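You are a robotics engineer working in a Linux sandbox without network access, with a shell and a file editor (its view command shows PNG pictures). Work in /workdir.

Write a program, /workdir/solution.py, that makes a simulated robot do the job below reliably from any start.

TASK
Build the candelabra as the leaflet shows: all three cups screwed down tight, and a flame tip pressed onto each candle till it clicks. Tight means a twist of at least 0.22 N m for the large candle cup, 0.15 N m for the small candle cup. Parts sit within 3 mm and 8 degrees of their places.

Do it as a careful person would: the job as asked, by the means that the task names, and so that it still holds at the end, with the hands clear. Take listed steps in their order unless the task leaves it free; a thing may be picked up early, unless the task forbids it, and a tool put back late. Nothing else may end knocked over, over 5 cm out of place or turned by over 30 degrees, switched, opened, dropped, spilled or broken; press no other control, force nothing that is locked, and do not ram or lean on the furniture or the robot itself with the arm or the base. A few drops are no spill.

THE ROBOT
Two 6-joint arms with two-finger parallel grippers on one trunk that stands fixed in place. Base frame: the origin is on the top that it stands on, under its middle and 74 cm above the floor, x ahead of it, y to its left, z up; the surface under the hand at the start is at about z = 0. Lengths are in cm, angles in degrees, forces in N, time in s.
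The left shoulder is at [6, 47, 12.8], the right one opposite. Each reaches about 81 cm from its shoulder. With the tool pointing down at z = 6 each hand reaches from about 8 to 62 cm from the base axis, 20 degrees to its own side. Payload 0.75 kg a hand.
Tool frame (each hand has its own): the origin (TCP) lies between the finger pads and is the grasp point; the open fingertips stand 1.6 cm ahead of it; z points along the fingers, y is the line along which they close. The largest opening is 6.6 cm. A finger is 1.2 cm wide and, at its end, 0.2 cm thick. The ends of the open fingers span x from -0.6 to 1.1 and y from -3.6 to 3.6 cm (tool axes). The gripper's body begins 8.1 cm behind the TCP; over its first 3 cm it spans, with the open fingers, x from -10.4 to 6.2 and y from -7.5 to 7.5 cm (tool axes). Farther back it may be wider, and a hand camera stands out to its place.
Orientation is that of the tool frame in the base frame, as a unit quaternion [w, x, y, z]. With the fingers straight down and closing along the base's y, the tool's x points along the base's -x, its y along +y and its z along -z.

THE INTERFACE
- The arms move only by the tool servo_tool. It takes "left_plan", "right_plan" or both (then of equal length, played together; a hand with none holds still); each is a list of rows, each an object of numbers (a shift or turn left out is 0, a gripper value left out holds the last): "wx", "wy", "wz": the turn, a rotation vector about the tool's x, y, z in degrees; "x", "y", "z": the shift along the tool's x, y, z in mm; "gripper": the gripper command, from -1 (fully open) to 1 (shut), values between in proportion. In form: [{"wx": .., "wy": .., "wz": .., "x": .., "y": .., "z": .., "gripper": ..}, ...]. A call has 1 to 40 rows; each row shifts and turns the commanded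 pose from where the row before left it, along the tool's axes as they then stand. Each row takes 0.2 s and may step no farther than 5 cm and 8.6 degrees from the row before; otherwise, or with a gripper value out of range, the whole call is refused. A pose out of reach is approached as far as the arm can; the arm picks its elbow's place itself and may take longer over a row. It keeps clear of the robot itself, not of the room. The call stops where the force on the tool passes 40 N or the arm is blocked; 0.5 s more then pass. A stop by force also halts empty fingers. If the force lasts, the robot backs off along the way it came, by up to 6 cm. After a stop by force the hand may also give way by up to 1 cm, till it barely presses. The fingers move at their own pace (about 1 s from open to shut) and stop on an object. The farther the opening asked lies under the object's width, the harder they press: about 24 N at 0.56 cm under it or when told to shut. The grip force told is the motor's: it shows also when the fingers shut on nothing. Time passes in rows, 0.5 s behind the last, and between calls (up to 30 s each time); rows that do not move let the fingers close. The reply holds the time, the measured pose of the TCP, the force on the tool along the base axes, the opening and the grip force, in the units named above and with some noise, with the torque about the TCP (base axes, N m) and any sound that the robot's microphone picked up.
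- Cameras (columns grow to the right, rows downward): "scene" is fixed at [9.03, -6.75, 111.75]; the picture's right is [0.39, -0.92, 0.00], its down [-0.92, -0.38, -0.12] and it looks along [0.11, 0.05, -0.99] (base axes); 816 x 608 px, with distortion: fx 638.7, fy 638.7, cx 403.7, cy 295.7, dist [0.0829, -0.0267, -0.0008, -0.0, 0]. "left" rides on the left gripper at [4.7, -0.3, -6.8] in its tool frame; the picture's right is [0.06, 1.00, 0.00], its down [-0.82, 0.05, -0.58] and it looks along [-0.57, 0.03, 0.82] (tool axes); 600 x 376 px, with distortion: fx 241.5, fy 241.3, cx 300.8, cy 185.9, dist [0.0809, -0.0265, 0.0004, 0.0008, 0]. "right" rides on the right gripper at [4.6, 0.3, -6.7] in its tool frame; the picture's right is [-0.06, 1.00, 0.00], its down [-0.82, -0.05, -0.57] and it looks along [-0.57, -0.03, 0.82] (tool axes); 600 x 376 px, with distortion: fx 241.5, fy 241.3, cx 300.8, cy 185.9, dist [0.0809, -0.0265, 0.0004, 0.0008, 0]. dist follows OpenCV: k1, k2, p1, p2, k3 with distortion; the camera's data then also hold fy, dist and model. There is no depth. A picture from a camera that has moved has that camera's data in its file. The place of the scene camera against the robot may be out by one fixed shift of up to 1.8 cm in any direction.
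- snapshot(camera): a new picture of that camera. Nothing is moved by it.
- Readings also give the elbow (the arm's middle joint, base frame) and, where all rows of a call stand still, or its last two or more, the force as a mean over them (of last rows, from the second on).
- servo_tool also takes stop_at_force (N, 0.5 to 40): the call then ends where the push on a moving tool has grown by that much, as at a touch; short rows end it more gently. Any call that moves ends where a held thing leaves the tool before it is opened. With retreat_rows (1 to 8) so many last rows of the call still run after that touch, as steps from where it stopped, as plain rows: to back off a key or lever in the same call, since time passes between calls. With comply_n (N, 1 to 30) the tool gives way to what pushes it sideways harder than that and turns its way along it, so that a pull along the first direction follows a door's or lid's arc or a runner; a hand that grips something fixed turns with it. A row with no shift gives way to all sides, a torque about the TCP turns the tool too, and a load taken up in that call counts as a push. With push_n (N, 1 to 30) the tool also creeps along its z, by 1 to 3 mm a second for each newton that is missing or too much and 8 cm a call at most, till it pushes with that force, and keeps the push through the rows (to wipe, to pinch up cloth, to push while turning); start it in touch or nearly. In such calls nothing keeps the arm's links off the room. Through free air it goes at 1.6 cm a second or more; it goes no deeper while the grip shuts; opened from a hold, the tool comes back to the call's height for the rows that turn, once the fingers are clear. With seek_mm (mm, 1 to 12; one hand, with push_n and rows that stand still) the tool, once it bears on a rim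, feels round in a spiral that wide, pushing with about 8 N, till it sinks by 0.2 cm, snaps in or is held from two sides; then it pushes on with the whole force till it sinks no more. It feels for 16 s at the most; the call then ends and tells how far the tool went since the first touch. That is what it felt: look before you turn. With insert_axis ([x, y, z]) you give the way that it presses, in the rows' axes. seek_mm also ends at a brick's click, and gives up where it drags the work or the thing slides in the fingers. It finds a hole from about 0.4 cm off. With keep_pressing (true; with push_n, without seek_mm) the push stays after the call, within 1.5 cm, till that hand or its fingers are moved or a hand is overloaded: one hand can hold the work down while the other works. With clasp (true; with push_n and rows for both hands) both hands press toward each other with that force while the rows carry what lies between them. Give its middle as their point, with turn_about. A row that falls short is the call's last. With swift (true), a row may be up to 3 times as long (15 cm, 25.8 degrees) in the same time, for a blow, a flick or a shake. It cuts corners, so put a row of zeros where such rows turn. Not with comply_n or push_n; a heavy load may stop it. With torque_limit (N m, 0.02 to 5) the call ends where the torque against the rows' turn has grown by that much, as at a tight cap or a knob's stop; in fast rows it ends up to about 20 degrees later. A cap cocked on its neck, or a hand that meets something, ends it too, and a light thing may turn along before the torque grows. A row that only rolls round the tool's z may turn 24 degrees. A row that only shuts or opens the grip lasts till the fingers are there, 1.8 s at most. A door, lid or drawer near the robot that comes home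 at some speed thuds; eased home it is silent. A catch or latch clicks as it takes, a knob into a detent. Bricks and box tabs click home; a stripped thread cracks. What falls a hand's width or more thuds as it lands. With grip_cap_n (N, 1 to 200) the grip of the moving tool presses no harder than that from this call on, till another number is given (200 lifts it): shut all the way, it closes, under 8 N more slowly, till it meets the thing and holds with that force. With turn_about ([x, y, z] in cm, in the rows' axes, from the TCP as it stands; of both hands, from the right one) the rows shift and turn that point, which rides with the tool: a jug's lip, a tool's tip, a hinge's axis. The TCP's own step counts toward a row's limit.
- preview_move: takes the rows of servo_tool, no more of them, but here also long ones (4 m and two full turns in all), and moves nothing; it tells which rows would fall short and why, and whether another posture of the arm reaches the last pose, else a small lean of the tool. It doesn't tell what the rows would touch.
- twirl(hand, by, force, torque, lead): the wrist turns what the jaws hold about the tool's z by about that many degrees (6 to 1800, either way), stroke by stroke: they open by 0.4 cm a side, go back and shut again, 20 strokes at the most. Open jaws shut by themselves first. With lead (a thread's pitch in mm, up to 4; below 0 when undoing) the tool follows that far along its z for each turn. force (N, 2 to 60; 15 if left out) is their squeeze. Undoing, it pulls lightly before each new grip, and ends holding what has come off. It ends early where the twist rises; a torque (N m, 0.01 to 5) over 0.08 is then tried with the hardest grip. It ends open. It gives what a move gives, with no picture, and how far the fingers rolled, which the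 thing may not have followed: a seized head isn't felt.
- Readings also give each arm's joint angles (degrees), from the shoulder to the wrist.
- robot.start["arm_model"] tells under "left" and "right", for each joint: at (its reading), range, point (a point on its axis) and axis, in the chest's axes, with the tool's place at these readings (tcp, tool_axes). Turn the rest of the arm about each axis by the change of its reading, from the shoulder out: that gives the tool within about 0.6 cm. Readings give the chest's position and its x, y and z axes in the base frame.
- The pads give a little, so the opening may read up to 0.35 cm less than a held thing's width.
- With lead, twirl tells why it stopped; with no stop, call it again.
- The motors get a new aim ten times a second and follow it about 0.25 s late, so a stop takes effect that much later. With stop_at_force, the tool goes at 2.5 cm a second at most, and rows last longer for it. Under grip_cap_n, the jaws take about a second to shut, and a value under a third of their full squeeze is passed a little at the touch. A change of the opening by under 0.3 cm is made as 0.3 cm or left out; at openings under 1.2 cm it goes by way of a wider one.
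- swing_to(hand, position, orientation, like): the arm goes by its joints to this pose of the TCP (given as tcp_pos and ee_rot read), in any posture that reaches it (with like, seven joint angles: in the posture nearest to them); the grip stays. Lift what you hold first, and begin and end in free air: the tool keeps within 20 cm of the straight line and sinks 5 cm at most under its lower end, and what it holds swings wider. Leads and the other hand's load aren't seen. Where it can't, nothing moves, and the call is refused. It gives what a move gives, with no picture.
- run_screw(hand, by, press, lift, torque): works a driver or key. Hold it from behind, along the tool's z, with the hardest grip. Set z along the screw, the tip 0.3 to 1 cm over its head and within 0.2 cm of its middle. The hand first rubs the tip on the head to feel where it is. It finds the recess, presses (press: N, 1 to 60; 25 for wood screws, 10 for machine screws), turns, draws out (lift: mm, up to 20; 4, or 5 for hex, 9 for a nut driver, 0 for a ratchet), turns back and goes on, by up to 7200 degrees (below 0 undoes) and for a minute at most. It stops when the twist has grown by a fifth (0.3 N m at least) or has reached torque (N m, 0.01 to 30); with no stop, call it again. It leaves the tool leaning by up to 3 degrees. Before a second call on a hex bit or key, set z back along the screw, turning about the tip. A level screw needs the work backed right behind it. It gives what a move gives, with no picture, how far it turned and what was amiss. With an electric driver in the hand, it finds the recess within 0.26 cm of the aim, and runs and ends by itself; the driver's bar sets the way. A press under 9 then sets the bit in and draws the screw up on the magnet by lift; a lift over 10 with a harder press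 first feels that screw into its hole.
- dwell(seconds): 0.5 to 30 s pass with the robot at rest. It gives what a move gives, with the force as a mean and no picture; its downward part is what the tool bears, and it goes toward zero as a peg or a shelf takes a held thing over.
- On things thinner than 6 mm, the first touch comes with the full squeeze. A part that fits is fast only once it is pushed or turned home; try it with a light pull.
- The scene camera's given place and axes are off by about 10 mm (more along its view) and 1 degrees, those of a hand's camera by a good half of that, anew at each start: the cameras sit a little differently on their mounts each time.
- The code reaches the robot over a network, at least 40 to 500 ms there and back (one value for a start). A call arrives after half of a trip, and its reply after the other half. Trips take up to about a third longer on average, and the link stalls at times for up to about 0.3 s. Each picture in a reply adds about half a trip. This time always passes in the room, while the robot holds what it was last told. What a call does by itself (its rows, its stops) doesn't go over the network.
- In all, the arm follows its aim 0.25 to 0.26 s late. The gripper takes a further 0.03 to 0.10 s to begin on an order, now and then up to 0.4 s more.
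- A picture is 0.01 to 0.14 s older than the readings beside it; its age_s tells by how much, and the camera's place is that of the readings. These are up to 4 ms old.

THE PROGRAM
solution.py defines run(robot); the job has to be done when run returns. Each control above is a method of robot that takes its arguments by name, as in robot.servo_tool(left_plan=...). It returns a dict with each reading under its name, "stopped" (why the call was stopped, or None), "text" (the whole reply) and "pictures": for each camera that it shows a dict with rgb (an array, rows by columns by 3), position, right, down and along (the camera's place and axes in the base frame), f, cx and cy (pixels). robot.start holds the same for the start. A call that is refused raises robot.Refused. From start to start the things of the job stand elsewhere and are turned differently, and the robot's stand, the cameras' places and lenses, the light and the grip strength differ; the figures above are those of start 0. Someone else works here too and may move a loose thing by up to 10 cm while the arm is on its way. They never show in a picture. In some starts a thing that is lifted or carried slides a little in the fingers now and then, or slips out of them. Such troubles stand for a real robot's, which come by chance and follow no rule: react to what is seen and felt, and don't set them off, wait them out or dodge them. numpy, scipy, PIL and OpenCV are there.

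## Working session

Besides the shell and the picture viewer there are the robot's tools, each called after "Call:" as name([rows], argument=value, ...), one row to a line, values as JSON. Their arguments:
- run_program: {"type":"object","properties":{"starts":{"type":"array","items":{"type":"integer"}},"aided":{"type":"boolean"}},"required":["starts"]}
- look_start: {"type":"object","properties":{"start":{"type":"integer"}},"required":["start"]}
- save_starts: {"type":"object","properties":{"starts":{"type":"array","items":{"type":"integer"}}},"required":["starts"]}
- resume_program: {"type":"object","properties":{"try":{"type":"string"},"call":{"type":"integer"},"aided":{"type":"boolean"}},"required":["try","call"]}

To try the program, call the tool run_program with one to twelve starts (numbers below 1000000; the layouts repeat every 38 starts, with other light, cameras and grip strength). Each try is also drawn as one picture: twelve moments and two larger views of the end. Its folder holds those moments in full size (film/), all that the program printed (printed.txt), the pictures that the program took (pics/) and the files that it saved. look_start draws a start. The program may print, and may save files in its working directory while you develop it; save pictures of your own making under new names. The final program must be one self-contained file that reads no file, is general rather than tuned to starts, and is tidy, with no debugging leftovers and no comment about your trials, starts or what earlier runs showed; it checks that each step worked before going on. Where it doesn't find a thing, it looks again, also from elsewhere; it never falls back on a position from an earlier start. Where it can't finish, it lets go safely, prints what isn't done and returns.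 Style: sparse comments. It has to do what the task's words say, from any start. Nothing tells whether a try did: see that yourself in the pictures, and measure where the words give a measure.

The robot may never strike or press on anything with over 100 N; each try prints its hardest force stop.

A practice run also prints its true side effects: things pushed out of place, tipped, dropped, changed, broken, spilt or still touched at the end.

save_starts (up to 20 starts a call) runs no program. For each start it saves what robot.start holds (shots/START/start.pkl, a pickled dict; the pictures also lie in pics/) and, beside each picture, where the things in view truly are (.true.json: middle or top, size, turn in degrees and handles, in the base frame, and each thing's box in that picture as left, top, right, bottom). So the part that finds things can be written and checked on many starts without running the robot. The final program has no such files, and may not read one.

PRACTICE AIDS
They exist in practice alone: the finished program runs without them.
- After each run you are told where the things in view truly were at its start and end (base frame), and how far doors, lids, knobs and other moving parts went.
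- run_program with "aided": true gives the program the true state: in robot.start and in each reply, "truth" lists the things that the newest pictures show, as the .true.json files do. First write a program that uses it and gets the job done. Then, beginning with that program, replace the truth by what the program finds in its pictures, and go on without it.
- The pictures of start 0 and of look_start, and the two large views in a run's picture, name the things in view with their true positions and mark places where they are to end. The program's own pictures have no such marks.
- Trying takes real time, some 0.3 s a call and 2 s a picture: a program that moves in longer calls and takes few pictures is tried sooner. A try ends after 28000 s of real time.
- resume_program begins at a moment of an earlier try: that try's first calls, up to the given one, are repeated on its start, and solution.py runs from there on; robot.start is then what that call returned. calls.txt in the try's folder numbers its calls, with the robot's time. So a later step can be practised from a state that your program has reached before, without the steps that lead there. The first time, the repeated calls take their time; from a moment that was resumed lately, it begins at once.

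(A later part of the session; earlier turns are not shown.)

```bash
cd /workdir; cat src/f_plan.py src/h_bench.py
```

```text
# ---------------------------------------------------------------- keeping clear of things

def box_distance(points, boxes):
    """The least distance from some boxes to points given as three rows, below zero inside."""
    beyond = np.maximum(boxes[:, :, :1] - points, points - boxes[:, :, 1:])
    return (np.sqrt((np.maximum(beyond, 0) ** 2).sum(1)) + np.minimum(beyond.max(1), 0)).min(initial=99)


def seen_from(T, points):
    return T[:3, :3].T @ (points - T[:3, 3:])


class Space:
    """Tells how much room an arm has among some points, and finds ways through them."""

    def __init__(self, arm, points, opening=None, load=None):
        self.arm, self.points, self.tall = arm, points.T.copy(), points[points[:, 2] > 8].T.copy()
        self.fingers = fingers(arm.opening if opening is None else opening)
        self.extremes = np.vstack([apply(T, hull.points) for hull, T in self.fingers + HOUSING])
        if load is not None:
            self.fingers = self.fingers + [(Hull(load[ConvexHull(load).vertices][::3]), np.eye(4))]
            self.extremes = np.vstack([self.extremes, self.fingers[-1][0].points])

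    def gaps(self, T):
        """Room round the fingers with their load, and round the gripper's housing."""
        near = seen_from(T, self.points.compress(((self.points - apply(T, -9 * Z)[:, None]) ** 2).sum(0) < 480, 1))
        front = near.compress((abs(near) < 10).all(0), 1)
        heights = apply(T, self.extremes)[:, 2]
        low = self.extremes[:, 2] > -3
        return (min(heights[low].min(), *(hull.distance(front - F[:3, 3:]) for hull, F in self.fingers)),
                min(heights[~low].min(), box_distance(near, BOXES)))

    def forearm_gap(self, q):
        T = self.arm.frame(q, 3)
        return min(box_distance(seen_from(T, self.tall), FOREARM), apply(T, 30 * Z)[2] - 4)

    def room(self, q):
        return min(*self.gaps(self.arm.frame(q)), self.forearm_gap(q))

    def open_between(self, a, b, margin, ends):
        """Whether a straight move has the margin; round the ends it may be as tight as they are."""
        sweep = abs(b - a) @ [1.0, 1.0, 0.9, 0.3, 0.4, 0.2] + 1e-6
        t = 0
        while True:
            q = a + (b - a) * min(t, 1)
            need = min(margin, *(tight - 0.2 + 0.05 * norm(q - end) for end, tight in ends))
            spare = self.room(q) - need
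            if spare < 0 or t >= 1:
                return spare >= 0
            t += np.clip(spare, 1.0, 4.0) / sweep

    def route(self, goal):
        """Joint positions that lead to goal, with as wide a margin as can be had."""
        for margin in (2.0, 1.2, 0.6):
            path = self.search(self.arm.joints, goal, margin)
            if path:
                return path
        raise Trouble(f'the {self.arm.name} arm finds no free way')

    def search(self, start, goal, margin):
        ends = [(q, self.room(q)) for q in (start, goal)]

        def leg(a, b):
            stops = [a, *wrist_crossing(a, b), b]
            return stops[1:] if all(self.open_between(p, q, margin, ends) for p, q in zip(stops, stops[1:])) else None

        direct = leg(start, goal)
        if direct:
            return direct
        dice = np.random.default_rng(0)
        trees = [[(start, [start])], [(goal, [goal])]]
        for attempt in range(400):
            grown, other = trees[attempt % 2], trees[1 - attempt % 2]
            q, trail = grown[dice.integers(len(grown)) if attempt > 20 else 0]
            if dice.random() < 0.25:
                T = shift(dice.uniform(0, 14) * Z) @ self.arm.frame(q) @ shift(-dice.uniform(0, 8) * Z)
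                new = nearest(self.arm.solutions(T), q)
                if new is None:
                    continue
            else:
                new = q + (other[0][0] - q) * dice.uniform(0, 0.6) + dice.normal(size=6) * [12, 8, 8, 10, 10, 10]
                new = new - np.array([0, 22, 4, 0, 0, 0]) * dice.random()
                new = np.clip(new, LIMITS[0] + [0, 0, 25, 5, 5, 5], LIMITS[1] - 8)
            if abs(new[4]) < 12 or self.room(new) < margin or not leg(q, new):
                continue
            grown.append((new, trail + [new]))
            for q, rest in sorted(other, key=lambda node: norm(node[0] - new))[:3]:
                if leg(new, q):
                    stops = (trail + [new] + rest[::-1])[::-1 if attempt % 2 else 1]
                    path, i = [], 0
                    while i < len(stops) - 1:
                        j = next((j for j in range(len(stops) - 1, i + 1, -1) if leg(stops[i], stops[j])), i + 1)
                        path, i = path + wrist_crossing(stops[i], stops[j]) + [stops[j]], j
                    return path
        return None


def wrist_crossing(a, b):
    """Two stops that take the wrist through straight by its middle joint alone."""
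    if a[4] * b[4] >= 0:
        return []
    middle = a + (b - a) * a[4] / (a[4] - b[4])
    return [np.r_[middle[:4], np.sign(q[4]) * 9, middle[5]] for q in (a, b)]


def strain(q):
    """How ill a posture suits fine work: stretched, wrist near straight, or near a joint's end."""
    spare = np.minimum(q - LIMITS[0], LIMITS[1] - q)
    return (max(0, 60 - q[2]) / 20) ** 2 + (max(0, 28 - abs(q[4])) / 8) ** 2 + ((20 - spare).clip(0) ** 2).sum() / 200
# ---------------------------------------------------------------- the bench: what is where

# Where the left hand looks from: x, y, z, heading, tilt. The right hand mirrors it.
SURVEY = [(33, 29, 26, 105, 0), (28, 30, 26, 90, 0), (39, 34, 22, 45, 30), (44, 21, 28, 0, 0), (22, 20, 26, -45, 40),
          (30, 24, 26, -75, 0), (33, 11, 26, -90, 0), (38, 20, 26, -105, 35), (33, 42, 22, -135, 0),
          (42, 54, 22, -120, 0), (28, 21, 26, 165, 15)]
REST = (27, 45, 24, -30, 0)


def pillar(x, y, radius, low, high):
    return np.vstack([ring(radius, z, 1.5) for z in np.arange(low, high, 1.5)]) + [x, y, 0]


STAND = np.vstack([pillar(0, 0, 4.8, 0.5, 12), pillar(0, 0, 3, 12, 65)]
                  + [pillar(6, y, radius, 1, high) for y in (47, -47) for radius, high in ((11, 2), (7.5, 22))])
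UNSEEN = np.vstack([corners(range(8, 48, 2), range(-22, 22, 2), [20]), corners(range(53, 70, 2), range(-40, 40, 2), [10, 18, 26])])


def station(arm, x, y, z, heading, tilt):
    return max(arm.solutions(placed(pointing(heading * arm.side, tilt), (x, y * arm.side, z))), key=lambda q: q[4])


KIT = ['vase', 'bead', 'hub', 'upper column', 'large pan', 'large cup'] + ['arm', 'small pan', 'small cup'] * 2 \
    + ['candle', 'flame'] * 3
GRID_SHAPE = 80, 134
GRID = corners(*map(range, GRID_SHAPE), [0]) - [6, 70, 0]


def find_foot(sights, extra=()):
    large = [spot for sight in sights for spot in brass_spots(sight) if spot.area > 55 and spot.place[0] < 52]
    spots = max(grouped(large, 9), key=len, default=[])
    if len(spots) < 2:
        return None
    foot = Part('foot', shift(np.median([spot.place for spot in spots], 0) * [1, 1, 0]))
    plate = Body(SHAPES['foot'][:1], foot.chain)
    Fit([spot.sight.showing([plate]) for spot in spots] + list(extra), (35, 30, 25, 20, 15, 10, 8, 6, 4))
    return foot


def calibrate(arms, sights):
    """Finds the foot and the parts, and with them how the arms and cameras truly stand."""
    grips = []
    for arm in arms:
        own = [sight for sight in sights if sight.arm is arm]
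        arm.table = table_colour(own)
        grips.append(finger_sight(arm, own))
        if Fit(grips[-1:], (60, 50, 40, 30, 20, 15, 10, 8, 6, 5, 4, 3, 2, 2)).score() < 0.5:
            raise Trouble(f'the {arm.name} camera does not show its fingers')
    foot = find_foot(sights, grips)
    if foot is None:
        raise Trouble('the foot is not to be seen')
    bundle(sights, [foot], grips, (8, 6, 5, 4, 3, 2))
    links = [var for arm in arms for var in arm.calibration()]
    slack = [sight.hand[-1] for sight in sights]
    with spreads(links, 0), spreads(slack, 3):
        parts = [foot] + identify(sights, list(KIT), [foot], (False, False))
    bundle(sights, parts, grips, (6, 5, 4, 3, 2, 1.5))
    for var in links:
        var.spread = np.zeros(6)
    for arm in arms:
        arm.adopt_calibration()
    return parts


def clutter(sights, parts):
    """How high anything but the parts may stand on each cell of the grid."""
    votes = np.zeros((2, 2, len(GRID)))
    for sight in sights:
        bright, red, blue = tints(sight)
        bare = (blue > -0.2) & (blue < 0.09) & (abs(red) < 0.15) & (bright > -0.6)
        rack = (bright < -0.3) & (bright > -1.8) & (red > 0) & (blue > -0.3) & (blue < 0.45)
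        blocked = covered(sight, [body for body in sight.bodies if body.margin is not None] + [p.body() for p in parts], 2)
        for tally, mask, height in zip(votes, (bare, rack), (0, RACK)):
            rays = GRID + Z * height - sight.pose[:3, 3]
            pixels = sight.project(GRID + Z * height)
            seen = np.flatnonzero(sight.inside(pixels) & (unit(rays) @ sight.pose[:3, 2] > 0.4) & (unit(rays)[:, 2] < -0.4))
            column, row = pixels[seen].round().astype(int).T
            tally[0, seen] += mask[row, column] & ~blocked[row, column]
            tally[1, seen] += ~blocked[row, column]
    (bare, looks), (rack, rack_looks) = votes.reshape(2, 2, *GRID_SHAPE)
    rack = ndimage.binary_opening(rack > 0.6 * rack_looks, np.ones((2, 2)))
    rack = ndimage.binary_closing(rack, np.ones((7, 7)))
    beneath = (cKDTree(np.vstack([p.cloud()[:, :2] for p in parts])).query(GRID[:, :2])[0] < 2).reshape(GRID_SHAPE)
    unknown = (bare <= 0.3 * looks) & ~rack & ~beneath
    bulk = ndimage.binary_closing(ndimage.binary_opening(unknown, np.ones((3, 3))), np.ones((3, 3)))
    slope = np.where((GRID[:, 0] > 46) & (abs(GRID[:, 1]) < 45), 2.5, 0.8)
    return np.maximum(slope * ndimage.distance_transform_edt(bulk).ravel(), RACK * (rack | unknown).ravel())


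class Bench:
    """The two arms among the parts."""

    def __init__(self, robot):
        self.link = Link(robot)
        self.arms = [Arm(self.link, 'left', 1), Arm(self.link, 'right', -1)]
        self.parts, self.work, self.fixed = [], [], np.vstack([STAND, UNSEEN])
        self.site, self.focus = np.eye(4), np.zeros(3)

    def other(self, arm):
        return self.arms[arm is self.arms[0]]

    def standing(self, *skip):
        return [part for part in self.parts if part not in skip and all(part is not arm.held for arm in self.arms)]

    def obstacles(self, *skip):
        return np.vstack([self.fixed] + [part.cloud() for part in self.standing(*skip)])

    def space(self, arm, *avoid):
        return Space(arm, np.vstack([self.obstacles(), self.other(arm).cloud(), *avoid]), load=arm.load())

    def go(self, arm, q):
        space = self.space(arm)
        if not any(all(arm.travel(stop) for stop in space.route(q)) for _ in range(3)):
            raise Trouble(f'the {arm.name} arm does not follow its way')

    def rest(self, arm):
        q = station(arm, *REST)
        if abs(arm.joints - q).max() > 5:
            self.go(arm, q)

    def look(self, arm):
        sight = arm.look()
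        sight.bodies += self.other(arm).bodies()[:2]
        return sight

    def missing(self):
        return list((collections.Counter(KIT + ['foot']) - collections.Counter(p.kind for p in self.parts)).elements())

    def tour(self, higher):
        sights = []
        self.rest(self.arms[1])
        for arm in self.arms:
            for view in SURVEY:
                self.go(arm, station(arm, *np.add(view, [0, 0, 1.5 * higher, 0, 0])))
                sights.append(self.look(arm))
            self.rest(arm)
        return sights

    def survey(self):
        for arm in self.arms:
            arm.travel(arm.joints - [0, 9, 0, 0, 0, 0])
        for count in range(3):
            try:
                sights = self.tour(count)
                self.parts = calibrate(self.arms, sights)
                break
            except Trouble as trouble:
                print(f'Trouble: {trouble}.')
                for var in self.arms[0].calibration() + self.arms[1].calibration():
                    var.T = var.prior
        else:
            raise Trouble('the bench could not be made out')
        self.parts += identify(sights, self.missing(), self.parts, (False, True))
        for part in self.parts:
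            part.ground()
        heights = clutter(sights, self.parts)
        tops = (GRID + Z * heights[:, None])[heights > 0]
        racks = tops[(tops[:, 2] == RACK) & (abs(tops[:, 0] - 32) < 18) & (abs(tops[:, 1]) < 45)]
        self.fixed = np.vstack([STAND, tops] + [racks + step for step in (X / 2, Y / 2, (X + Y) / 2)])
```

```bash
cd /workdir; cat src/i_grasp.py src/j_skills.py
```

```text
# ---------------------------------------------------------------- choosing how to hold a part

# Per kind: the point between the pads, the width there, how far the fingertips pass it, and their best tilt from its axis.
Grip = collections.namedtuple('Grip', 'point width depth tilt')
GRIPS = {'foot': Grip(17 * Z, 0.78, 0.9, 30), 'vase': Grip(2.5 * Z, 3.76, 0.7, 45), 'bead': Grip(1.05 * Z, 3.2, 0.5, 30),
         'hub': Grip(1.6 * Z, 5.4, 0.7, 30), 'upper column': Grip(3.3 * Z, 2.1, 0.7, 30),
         'large pan': Grip(0.78 * Z, 5.8, 0.4, 20), 'small pan': Grip(0.78 * Z, 4.6, 0.4, 20),
         'large cup': Grip(2.4 * Z, 3.3, 0.8, 0), 'small cup': Grip(2.4 * Z, 2.7, 0.8, 0),
         'arm': Grip(STUD * X + 4.69 * Z, 1.8, 0.4, 60), 'candle': Grip(3.9 * Z, 2.0, 0.6, 25),
         'flame': Grip(1.1 * Z, 1.5, 0.6, 20)}
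TILTS = (0, 15, 25, 35, 45, 55, 65, 80)
SPINS = [turn(Z * angle) for angle in range(0, 360, 15)]
SIDEWAYS = [a for a in range(0, 360, 15) if abs(a % 180 - 90) <= 30]
STANDOFF = 6


@functools.cache
def grasp(kind, heading, tilt, roll):
    """The tool's pose in the part's frame."""
    pad = np.array([0.3 * (tilt > 0), 0, 1.6 - GRIPS[kind].depth])
    return shift(GRIPS[kind].point) @ pointing(heading, tilt, roll) @ shift(-pad)


def gape(kind, extra=None):
    return min(WIDEST, GRIPS[kind].width + (extra or (1.4 if kind == 'arm' else 2.2)))


class Seat:
    """Where a part may go: poses that are all equally good, and from how high it has to come down to them."""

    def __init__(self, poses, rise=3.0, fall=0.0, tilts=TILTS, headings=range(0, 360, 15), grips=None):
        self.poses, self.rise, self.fall = poses, rise, fall
        self.tilts, self.headings, self.grips = tilts, headings, grips


class Plan:
    def __init__(self, cost, arm, grip, pick, pose, put, fall):
        self.cost, self.arm, self.grip, self.pick, self.pose, self.put, self.fall = cost, arm, grip, pick, pose, put, fall


class Chooser:
    """Finds the best way for one arm to take a part and bring it to a seat."""

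    def __init__(self, arm, kind, points):
        self.arm, self.kind, self.memory = arm, kind, {}
        self.open = Space(arm, points, gape(kind))
        self.narrow = Space(arm, points, gape(kind, 1.0))
        self.itself = Space(arm, CLOUDS[kind] + 50 * Z, gape(kind))

    def recall(self, method, T, *more, guess=None):
        """A method's answer for a pose, worked out once; or, till then, the guess if one is given."""
        key = (method.__name__, *more, (T.round(2) + 0.0).tobytes())
        if key not in self.memory and guess is None:
            self.memory[key] = method(T, *more)
        return self.memory.get(key, guess)

    def posture(self, T, rise):
        """The strain and the joints for a tool pose, with room to draw back and to rise."""
        options = []
        for q in self.arm.solutions(T) if T[2, 2] < 0.1 else []:
            near = [nearest(self.arm.solutions(P), q) for P in (T @ shift(-STANDOFF * Z), shift(rise * Z) @ T)]
            if all(p is not None and p[4] * q[4] > 0 and abs(p - q).max() < 45 for p in near):
                options.append((max(map(strain, near + [q])) + 3 * (q[4] < 0) + (q[3] / 100) ** 2, q))
        return min(options, key=first, default=(np.inf, None))

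    def crowding(self, space, poses, q):
        least = np.full(2, 9.0)
        for T in poses:
            least = np.minimum(least, space.gaps(T))
            if least[0] < 0.12 or least[1] < 0.6:
                return np.inf
        return np.inf if space.forearm_gap(q) < 1.5 else 0.4 / (least[0] + 0.3) + 1.5 / (least[1] + 0.3)

    def fits(self, grip):
        return all(min(self.itself.gaps(shift(50 * Z) @ grip @ shift(-d * Z))) > 0.15 for d in (0, 1.5, 3))

    def taking(self, T):
        poses = [T @ shift(-d * Z) for d in (0, 2, 4, STANDOFF)] + [shift(4 * Z) @ T]
        return self.crowding(self.open, poses, self.recall(self.posture, T, 4)[1])

    def putting(self, T, rise, most):
        """The crowding on the way down, and how far the part has to be left to slide by itself."""
        q = self.recall(self.posture, T, rise)[1]
        for fall in np.arange(0, most + 0.1, 1.0):
            low = shift(fall * Z) @ T
            poses = [low @ shift(-d * Z) for d in (0, 2, 4)] + [shift(h * Z) @ T for h in np.arange(fall + 2, rise, 2.5)]
            cost = self.crowding(self.narrow, poses, q)
            if cost < np.inf:
                return cost + 0.6 * fall, fall
        return np.inf, 0

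    def best(self, pose, seat, limit=25.0):
        """The best plan from where the part lies; where the seat names grips, it is in the hand already."""
        rise, grips, pairs = seat.rise, seat.grips, []
        for tilt, grip in grips or [(tilt, grasp(self.kind, heading, tilt, roll)) for tilt in seat.tilts
                                    for heading in seat.headings for roll in (0, 180)]:
            goals = [goal for goal in seat.poses
                     if self.recall(self.putting, goal @ grip, rise, seat.fall, guess=(0, 0))[0] < limit
                     and self.recall(self.posture, goal @ grip, rise, guess=(0, 0))[0] < limit]
            if goals and self.recall(self.taking, pose @ grip, guess=0) < limit:
                cost = 0 if grips else 0.6 * self.recall(self.posture, pose @ grip, 4)[0] + ((tilt - GRIPS[self.kind].tilt) / 25) ** 2
                pairs += [(cost + self.recall(self.posture, goal @ grip, rise)[0], grip, goal) for goal in goals if cost < limit]
        plan = None
        for cost, grip, goal in sorted(pairs, key=first):
            if cost + 0.5 > limit:
                break
            if not grips and self.recall(self.putting, goal @ grip, rise, seat.fall, guess=(0, 0))[0] < limit:
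                cost += self.recall(self.taking, pose @ grip) if self.recall(self.fits, grip) else np.inf
            if cost < limit:
                extra, fall = self.recall(self.putting, goal @ grip, rise, seat.fall)
                if cost + extra < limit:
                    limit = cost + extra
                    plan = Plan(limit, self.arm, grip, self.recall(self.posture, pose @ grip, 4)[1], goal,
                                self.recall(self.posture, goal @ grip, rise)[1], fall)
        return plan
# ---------------------------------------------------------------- looking at, taking and holding parts

CLOSE = (14, 11, 8, 6, 4, 3, 2, 1.5, 1.5)
VIEWS = [pointing(heading, tilt, roll) @ shift(-far * Z) for heading in range(0, 360, 20) for tilt in (0, 15, 30, 45, 60, 75)
         for roll in (0, 60, 120, -120, -60) for far in (6, 10, 15, 21)]
WAIST = 12


def level(T):
    """The link that carries the candelabra at its waist, set upright on the table."""
    return shift((*T[:2, 3], WAIST)) @ turn(Z * bearing(T[:, 0]))


class Hands(Bench):
    def loose(self, kind=None):
        return [part for part in self.standing(*self.work) if kind in (None, part.kind)]

    def near(self, point, within, *skip):
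        return [part for part in self.standing(*skip) if norm(part.cloud() - point, axis=1).min() < within]

    def vantage(self, arm, patch, avoid=(), unlike=None, margin=2.0, slant=55):
        """A posture with a clear, slanting view of some points, and with another bearing than the eye unlike."""
        point, space = patch.mean(0), self.space(arm, *avoid)
        blockers = [part.body(0) for part in self.near(point, 10)] + self.other(arm).bodies()
        options, best = [], (np.inf, None)
        for T in shift(point) @ VIEWS:
            ray = (T @ arm.mount.T)[:3, 3] - point
            cost = ((between(ray, Z) - slant) / 15) ** 2 + norm(ray) / 4
            if unlike is not None:
                cost += 6 * np.cos(np.radians(bearing(ray) - bearing(unlike - point))) ** 2
            options += [(cost + strain(q) + 3 * (q[4] < 0) + abs(q - arm.joints).sum() / 100, T, q) for q in arm.solutions(T)]
        for cost, T, q in sorted(options, key=first):
            if cost > best[0]:
                break
            if space.room(q) > margin:
                best = min(best, (cost + 12 * (1 - arm.imagine(T, blockers).sees(patch).mean()), q), key=first)
        if best[1] is None:
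            raise Trouble(f'the {arm.name} hand finds no place to look from')
        return best[1]

    def resight(self, arm, part, steady=True):
        """Looks at a part before taking it. Returns its pose as this arm will meet it."""
        sight, before, expected = self.look(arm), part.pose, part.centre
        if part in self.work:
            self.gauge(arm, [sight], expected)
            return part.pose
        part.lay(before, steady)
        with spreads(sight.hand[-1:], 2):
            score = settle(part, [sight], CLOSE, self.near(expected, 8, part))
        note('resight', part.kind, score, sight, part)
        if score < 0.45:
            self.parts.remove(part)
            raise Trouble(f'the {part.kind} is not where it was')
        felt = resolve(sight.hand[:-1])[0] @ inv(resolve(sight.hand)[0]) @ part.pose
        part.ground()
        if norm(part.centre - expected) > 1.2:
            raise Trouble(f'the {part.kind} has moved')
        return felt

    def take(self, plan, part):
        arm = plan.arm
        self.focus = part.centre
        self.rest(self.other(arm))
        arm.grip(WIDEST)
        self.go(arm, arm.posture(part.pose @ plan.grip @ shift(-STANDOFF * Z), plan.pick))
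        arm.way_out = [arm.pose]
        for distances in ((4.5, 3), (2, 1.2, 0.6, 0.2, 0, 0)):
            goal = self.resight(arm, part) @ plan.grip
            arm.grip(gape(part.kind))
            left = arm.creep(goal, goal[:3, 2], distances, Z, free=0, give=0.5)
        note('reached', left, arm.error(goal))
        if left > 0.5:
            raise Trouble(f'the fingers do not get round the {part.kind}')
        arm.grip(0)
        if not arm.holds(part):
            raise Trouble(f'the fingers missed the {part.kind}')
        arm.held, arm.hold, arm.way_out = part, inv(plan.grip), []

    def lift(self, arm):
        arm.creep(shift(4 * Z) @ arm.pose, Z, (3.7, 3.3, 2.7, 1.5, 0))
        self.check_hold(arm)

    def check_hold(self, arm, sight=None):
        """Measures how the part sits in the fingers; it may have swung about their line of closing."""
        sight, fits = sight or self.look(arm), []
        for swing, reaches, doubt in ((1, CLOSE[2:], 0), (1, (25, 20, 16) + CLOSE, 0.02), (20, (25, 20, 16) + CLOSE, 0.06)):
            links = arm.hold_links(swing)
            view = sight.showing([Body(SHAPES[arm.held.kind], sight.hand + links)])
            fits.append((Fit([view], reaches).score() - doubt, resolve(links)[0]))
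            note('hold', arm, fits[-1][0], view, twist(inv(links[0].prior) @ links[0].T), swing)
        score, arm.hold = max(fits, key=first)
        if not arm.holds(arm.held) or score < 0.3:
            raise Trouble(f'the {arm.held.kind} slipped in the fingers')

    def viewpoints(self, arm, hover, point):
        """Two tool poses near hover from which the camera sees a point past the part that it holds."""
        space, patch, options = self.space(arm), point + ring(0.7, 0, 0.8), []
        for offset in np.vstack([ring(2, 0, 1.5), ring(3.5, 0.5, 2.3), ring(5, 1, 2.6)]):
            T = shift(offset) @ hover
            view, q = arm.imagine(T), nearest(arm.solutions(T), arm.joints)
            if q is not None and abs(q - arm.joints).max() < 40 and min(space.gaps(T)) > 0.7:
                seen = view.sees(patch) & view.inside(view.project(patch), 25)
                options.append((seen.mean() - 0.03 * norm(offset) - 0.1 * strain(q), T, point - view.pose[:3, 3]))
        pairs = [(a[0] + b[0] + min(between(a[2], b[2]), 25) / 25, a[1], b[1]) for a, b in itertools.combinations(options, 2)]
        for _, A, B in sorted(pairs, key=first)[::-1]:
            if all(min(space.gaps(blend(P, Q, t))) > 0.6 for P, Q in ((hover, A), (A, B), (B, hover)) for t in (0.33, 0.67)):
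                return A, B
        return [hover]

    def gauge(self, arm, sights, point):
        """Fits the work, and the part held, to some sights, as this arm meets them. Tells how well each part shows."""
        work = {part: part.body() for part in self.standing() if part in self.work}
        links, views = arm.hold_links(1) if arm.held else [], []
        footing = self.work[0].chain[0]
        footing.prior = level(footing.T)
        for sight in sights:
            hand = sight.hand if sight.arm is arm else sights[0].hand
            views.append(sight.showing([*work.values()] + ([Body(SHAPES[arm.held.kind], hand + links)] if links else [])))
        with spreads([s.hand[-1] for s in sights], 3), spreads([s.hand[-1] for s in sights if s.arm is arm], 0.03):
            fit = Fit(views, CLOSE)
        note('gauge', arm, fit, views, self.work[0], point, links, work)
        if fit.score(*(work[part] for part in self.near(point, 5) if part in work)) < 0.3:
            footing.T = level(self.site)
            raise Trouble('the candelabra is not where it was')
        if links:
            arm.hold = resolve(links)[0]
        self.site = shift(-WAIST * Z) @ level(footing.T)
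        return {part: fit.score(body) for part, body in work.items()}

    def locate(self, sights, reach):
        """Finds the candelabra anew after it may have slid by up to reach, and spun."""
        footing = self.work[0].chain[0]

        def skin(parts):
            return [thinned(apply(inv(footing.T) @ part.pose, SKINS[part.kind]), 1.0) for part in parts if part.kind in SKINS]

        def vote(points, moves, known):
            poses = np.array([shift(v) @ level(footing.T) @ turn(Z * angle) for v, angle in moves])
            cloud = np.einsum('nij,mj->nmi', poses[:, :3, :3], np.vstack(points)) + poses[:, None, :3, 3]
            worth = sum(sample(brass_votes(sight, known), sight.project(cloud)).mean(1) for sight in sights)
            footing.T = poses[(worth - [0.01 * norm(v) + 0.003 * abs(angle) for v, angle in moves]).argmax()]

        column = [ring(5.8, 0.6 - WAIST, 1), ring(3.5, 1.8 - WAIST, 1.5), *skin(self.work[:7])]
        for span, step in ((reach, 1), (0.75, 0.25)):
            vote(column, [(v, 0) for v in corners(*[np.arange(-span, span + 0.1, step)] * 2, [0])], self.loose())
        if len(self.work) > 7:
            vote(skin(self.work[7:]), [(0 * Z, angle) for angle in range(-40, 41, 2)], self.loose() + self.work[:7])
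        sights = best_views(sights, footing.T[:3, 3] - 4 * Z, 3) or sights
        self.gauge(sights[0].arm, sights, footing.T[:3, 3])
        if 3 < len(self.work) <= 7:
            footing.T = footing.T @ turn(Z * socket_bearing(self.work[3].pose, sights))
            self.gauge(sights[0].arm, sights, footing.T[:3, 3])

    def overlook(self, arm):
        """Looks at the whole candelabra."""
        hub = self.work[3].pose
        patch = np.vstack([corners((-SOCKET, SOCKET), (-0.3, 0.3), [2.9]), ring(4, -7.5, 6), corners((-8, 8), [0], [7.5])])
        self.go(arm, self.vantage(arm, apply(hub, patch), margin=3.5))
        arm.grip(WIDEST)
        self.locate([self.look(arm)], 3)

    def lower(self, arm, target, heights, free, give=0.3, leak=0.0):
        """Lowers the held part toward a pose, through these heights over it. Returns the height reached."""
        return arm.creep(target @ inv(arm.hold), -Z, heights, arm.hold[:3, 3], free, give, leak=leak)

    def release(self, arm, back=4.0):
        arm.grip(gape(arm.held.kind, 1.0))
        arm.held, arm.way_out = None, []
        goal = arm.pose @ shift(-back * Z)
        arm.creep(goal, -goal[:3, 2], np.linspace(back, 0, 5)[1:])
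```

```bash
cd /workdir; cat src/k_fetch.py src/c_parts.py
```

```text
# ---------------------------------------------------------------- bringing parts within reach, and finding them again

SPOTS = corners(range(10, 46, 2), range(-40, 40, 2), [0])


def resting(kind, spot):
    """The ways in which a part may be left at a spot on the table."""
    if kind != 'arm':
        return [shift(spot) @ spin for spin in SPINS]
    flats = [turn(v) @ shift(-CENTRES[kind]) for v in (90 * X, -90 * X, 28.5 * Y)]
    return [shift(spot - Z * apply(flat, CLOUDS[kind])[:, 2].min()) @ spin @ flat for flat in flats for spin in SPINS[::2]]


def footprint(site):
    """The table under the finished candelabra."""
    return apply(site, np.vstack([ring(6, 0, 1), ring(3, 0, 1), ring(2.5, 0, 1) + 8 * X, ring(2.5, 0, 1) - 8 * X, 0 * Z]))


def cheapest(choosers, pose, seat, limit=25.0):
    plan = None
    for chooser in choosers:
        plan = chooser.best(pose, seat, plan.cost if plan else limit) or plan
    return plan


class Fetcher(Hands):
    def choosers(self, part):
        points = self.obstacles(part)
        return [Chooser(arm, part.kind, points) for arm in self.arms]

    def free_spots(self, part, near, count):
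        """Open places on the table, spread out, the best first."""
        size, taken = np.ptp(CLOUDS[part.kind][:, 0]) / 2, self.obstacles(part)
        if part.kind != 'foot':
            taken = np.vstack([taken, footprint(self.site)])
        room = cKDTree(taken[:, :2]).query(SPOTS[:, :2])[0] - size
        cost, spots = norm(SPOTS - near, axis=1) / 8 + 12 / room.clip(0.1, 8), []
        for spot in SPOTS[cost.argsort()][:(room > 2.5).sum()]:
            if all(norm(spot - other) > 6 for other in spots):
                spots.append(spot)
        return spots[:count]

    def relay(self, part, choosers, seat, limit):
        """A plan that takes a part to a spot from where it can be taken to its seat."""
        best = None
        for spot in self.free_spots(part, self.site[:3, 3] * [1, 0, 0], 8):
            poses = resting(part.kind, spot)
            for group in [[T] for T in poses] if part.kind == 'arm' else [poses]:
                second = cheapest(choosers, group[0], seat, min(limit, 12))
                opener = second and cheapest(choosers, part.pose, Seat(group), limit - second.cost)
                if opener:
                    best, limit = opener, opener.cost + second.cost
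            if best and limit < 9:
                break
        return best

    def fetch(self, parts, seat):
        """Takes one of these parts in a hand that can bring it to the seat."""
        for _ in range(4):
            options = []
            for part in parts:
                choosers = self.choosers(part)
                plan = cheapest(choosers, part.pose, seat)
                options.append((plan.cost if plan else 28 + norm(part.centre - self.site[:3, 3]) / 99, plan, part, choosers))
            for cost, plan, part, choosers in sorted(options, key=first):
                detour = self.relay(part, choosers, seat, cost - 3) if cost > 8 else None
                if detour or plan:
                    break
            else:
                raise Trouble(f'neither hand can take the {part.kind} to its place')
            note('plan', part, detour or plan, not detour)
            self.take(detour or plan, part)
            self.lift((detour or plan).arm)
            if not detour:
                return plan
            self.set_down(detour)
            parts = [part]
        raise Trouble(f'the {part.kind} does not come within reach')

    def set_down(self, plan):
        arm, part = plan.arm, plan.arm.held
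        self.focus = plan.pose[:3, 3]
        self.go(arm, arm.posture(shift(3 * Z) @ plan.pose @ inv(arm.hold), plan.put))
        self.check_hold(arm)
        self.lower(arm, plan.pose, (2.2, 1.5, 1, 0.6, 0.3, 0.1, -0.1, -0.3), 0.5, 0.25)
        part.lay(placed(plan.pose, [*(arm.pose @ arm.hold)[:2, 3], plan.pose[2, 3]]))
        self.release(arm)
        self.resight(arm, part, False)

    def put_aside(self, part, arm=None):
        """Moves a part, from the table or from this arm's hand, to a free spot."""
        choosers = [c for c in self.choosers(part) if arm in (None, c.arm)]
        pose = arm.pose @ arm.hold if arm else part.pose
        for spot in self.free_spots(part, pose[:3, 3] * [1, 1, 0], 12):
            seat = Seat(resting(part.kind, spot), grips=arm and [(0, inv(arm.hold))])
            plan = cheapest(choosers, pose, seat, 12)
            if plan:
                note('plan', part, plan, 'aside')
                if arm is None:
                    self.take(plan, part)
                    self.lift(plan.arm)
                return self.set_down(plan)
        raise Trouble(f'there is no free spot for the {part.kind}')

    def review(self, sights):
        """Drops the loose parts that are not where they were, and looks for the missing ones."""
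        if self.work and best_views(sights, self.work[0].centre):
            with contextlib.suppress(Trouble):
                self.locate(sights, 11)
        for part in self.loose():
            views, before = best_views(sights, part.centre), part.pose
            if views and norm(views[0].pose[:3, 3] - part.centre) < 42:
                part.lay(before)
                score = settle(part, views, CLOSE[2:], self.near(part.centre, 10, part))
                note('review', part.kind, score, part.centre)
                part.ground()
                if score < 0.4:
                    self.parts.remove(part)
        if 'foot' in self.missing():
            self.parts += filter(None, [find_foot(sights)])
        with spreads([sight.hand[-1] for sight in sights], 2):
            found = identify(sights, self.missing(), self.parts)
        for part in found:
            part.ground()
        self.parts += found
        note('found', [(p.kind, p.centre, between(p.pose[:3, 2], Z)) for p in found], self.missing(), sights, self.parts)

    def search(self, kind=None):
        """Looks the table over, from where the trouble was outward, till nothing of this kind is missing."""
        sights = []
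        for arm in self.arms[::1 if self.focus[1] > 0 else -1]:
            self.rest(self.other(arm))
            arm.grip(WIDEST)
            space = self.space(arm)
            stations = [q for q in (station(arm, *view) for view in SURVEY) if space.room(q) > 2.5]
            stations.sort(key=lambda q: -self.prospect(arm.imagine(arm.frame(q))))
            for group in (stations[:3], self.lookouts(arm), stations[3:]):
                for q in group:
                    self.go(arm, q)
                    sights.append(self.look(arm))
                self.review(sights)
                if not any(kind in (None, other) for other in self.missing()):
                    return

    def lookouts(self, arm):
        """Postures that show the table round the foot, where the stations' view is blocked."""
        for point in self.work[0].pose[:3, 3] + ring(9, 1, 10) if self.work else []:
            with contextlib.suppress(Trouble):
                yield self.vantage(arm, point + ring(3.5, 0, 3), margin=6, slant=30)

    def prospect(self, view):
        """How well a view shows the table round the trouble."""
        patch = self.focus * [1, 1, 0] + np.vstack([ring(2, 0, 2), ring(8, 0, 5)])
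        return view.sees(patch).mean() / norm(view.pose[:3, 3] - patch.mean(0))
# ---------------------------------------------------------------- the parts
# Each stands upright on its origin. A candle arm's origin is the end of its peg, and it reaches along x.

BORE, SOCKET, STUD = 0.43, 1.76, 6.36


def bored(*profile):
    return [(BORE, 0), *profile, (BORE, profile[-1][1])]


def turned(*lathes):
    return [(lathe, np.eye(4)) for lathe in lathes]


def pan(radius, bore):
    return turned(Lathe([(bore, 0), (1.05, 0), (radius, 0.45), (radius, 1.08), (radius - 0.17, 1.08),
                         (radius - 0.17, 0.55), (1.05, 0.38), (bore, 0.38)]))


def cup(radius, bore):
    return turned(Lathe([(bore, 0), (0.79, 0), (0.79, 0.68), (radius, 1.2), (radius, 3.05), (radius + 0.15, 3.32),
                         (radius + 0.15, 3.4), (1.13, 3.4), (1.13, 1.62), (0, 1.62), (0, 1), (bore, 1)]))


SHAPES = {
    'foot': turned(Lathe([(0, 0), (6, 0), (6, 0.6), (5.5, 0.92), (4.75, 1.2), (4.75, 1.42), (1.7, 2.5), (1.7, 3), (0, 3)]),
                   Lathe([(0, 3), (0.39, 3), (0.39, 19.6), (0.3, 19.7), (0, 19.7)], STEEL)),
    'vase': turned(Lathe(bored((1.6, 0), (1.6, 0.4), (0.95, 0.8), (1.72, 1.8), (1.88, 2.5), (1.73, 3.1), (0.92, 4.25),
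                               (1.3, 4.5), (1.3, 4.8)))),
    'bead': turned(Lathe(bored((0.9, 0), (1.45, 0.42), (1.6, 1), (1.45, 1.58), (0.9, 2)))),
    'hub': turned(Lathe(bored((2.5, 0), (2.7, 0.2), (2.7, 2.55), (2.5, 2.75))))
    + [(Hull(corners((-0.41, 0.41), (-0.41, 0.41), (2.74, 2.755)), DARK), shift(X * x)) for x in (SOCKET, -SOCKET)],
    'upper column': turned(Lathe(bored((1.1, 0), (1.1, 0.4), (0.75, 0.8), (1.04, 2), (1.05, 3.6), (0.76, 5),
                                       (1.1, 5.3), (1.1, 5.6)))),
    'large pan': pan(2.9, 0.44),
    'arm': turned(Hull(corners((-0.4, 0.4), (-0.4, 0.4), (0, 2.95))),
                  Tube([(0, 0, 2.95), (0.17, 0, 3.5), (0.53, 0, 3.8), (1.32, 0, 4.05), (3.42, 0, 2.99), (4.69, 0, 2.91),
                        (5.89, 0, 3.27), (STUD, 0, 3.9)], 0.38))
    + [(Lathe([(0, 3.79), (0.46, 3.79), (0.9, 4.2), (0.9, 5.18), (0, 5.18)]), shift(X * STUD)),
       (Lathe([(0, 5.18), (0.29, 5.18), (0.29, 6.63), (0, 6.63)], STEEL), shift(X * STUD))],
    'small pan': pan(2.3, 0.34),
    'large cup': cup(1.65, 0.4),
    'small cup': cup(1.35, 0.3),
    'candle': turned(Lathe([(0, 0), (1, 0), (1, 6.15), (0, 6.15)], IVORY),
                     Lathe([(0, 6.15), (0.29, 6.15), (0.29, 6.72), (0, 6.72)], DARK)),
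    'flame': turned(Lathe([(0, 0), (0.7, 0), (0.7, 1), (0.76, 1.42), (0.47, 2.25), (0.12, 3), (0, 3)])),
}


CLOUDS = {kind: np.vstack([apply(T, shape.cloud) for shape, T in shapes]) for kind, shapes in SHAPES.items()}

# The gripper in tool axes. A finger's y counts from the side of the opening.
FINGER_END = [(0.85, 0, 1.6), (-0.2, 0, 1.6)] + [(x, y, -2.5) for x in (1.68, -1.63) for y in (0.39, 1.75)]
FINGER_ROOT = FINGER_END[2:] + [(x, y, z) for x, z in ((2.9, -4), (2.9, -6.5), (-2.6, -5), (-2.4, -7))
                                for y in (0.45, 2.6)]
FINGERS = [[(Hull(np.array(points) * [1, side, 1], DARK), side) for side in (1, -1)]
           for points in (FINGER_END, FINGER_ROOT)]
BOXES = np.array([[(-2.4, 2.4), (-7.5, 7.5), (-9.4, -6.9)], [(-10.4, -2), (-2.4, 2.4), (-13.6, -8.3)],
                  [(2, 6.3), (-1.2, 1.2), (-9.5, -6)], [(-3.2, 3.2), (-3.5, 3.5), (-23, -9)]])
HOUSING = turned(*(Hull(corners(*box), DARK) for box in BOXES))
FOREARM = np.array([[(-3.5, 3.5), (-4, 4), (-4, 32)]])
WIDEST = 6.6


def fingers(opening, pieces=FINGERS):
    return [(hull, shift(Y * side * opening / 2)) for piece in pieces for hull, side in piece]
```

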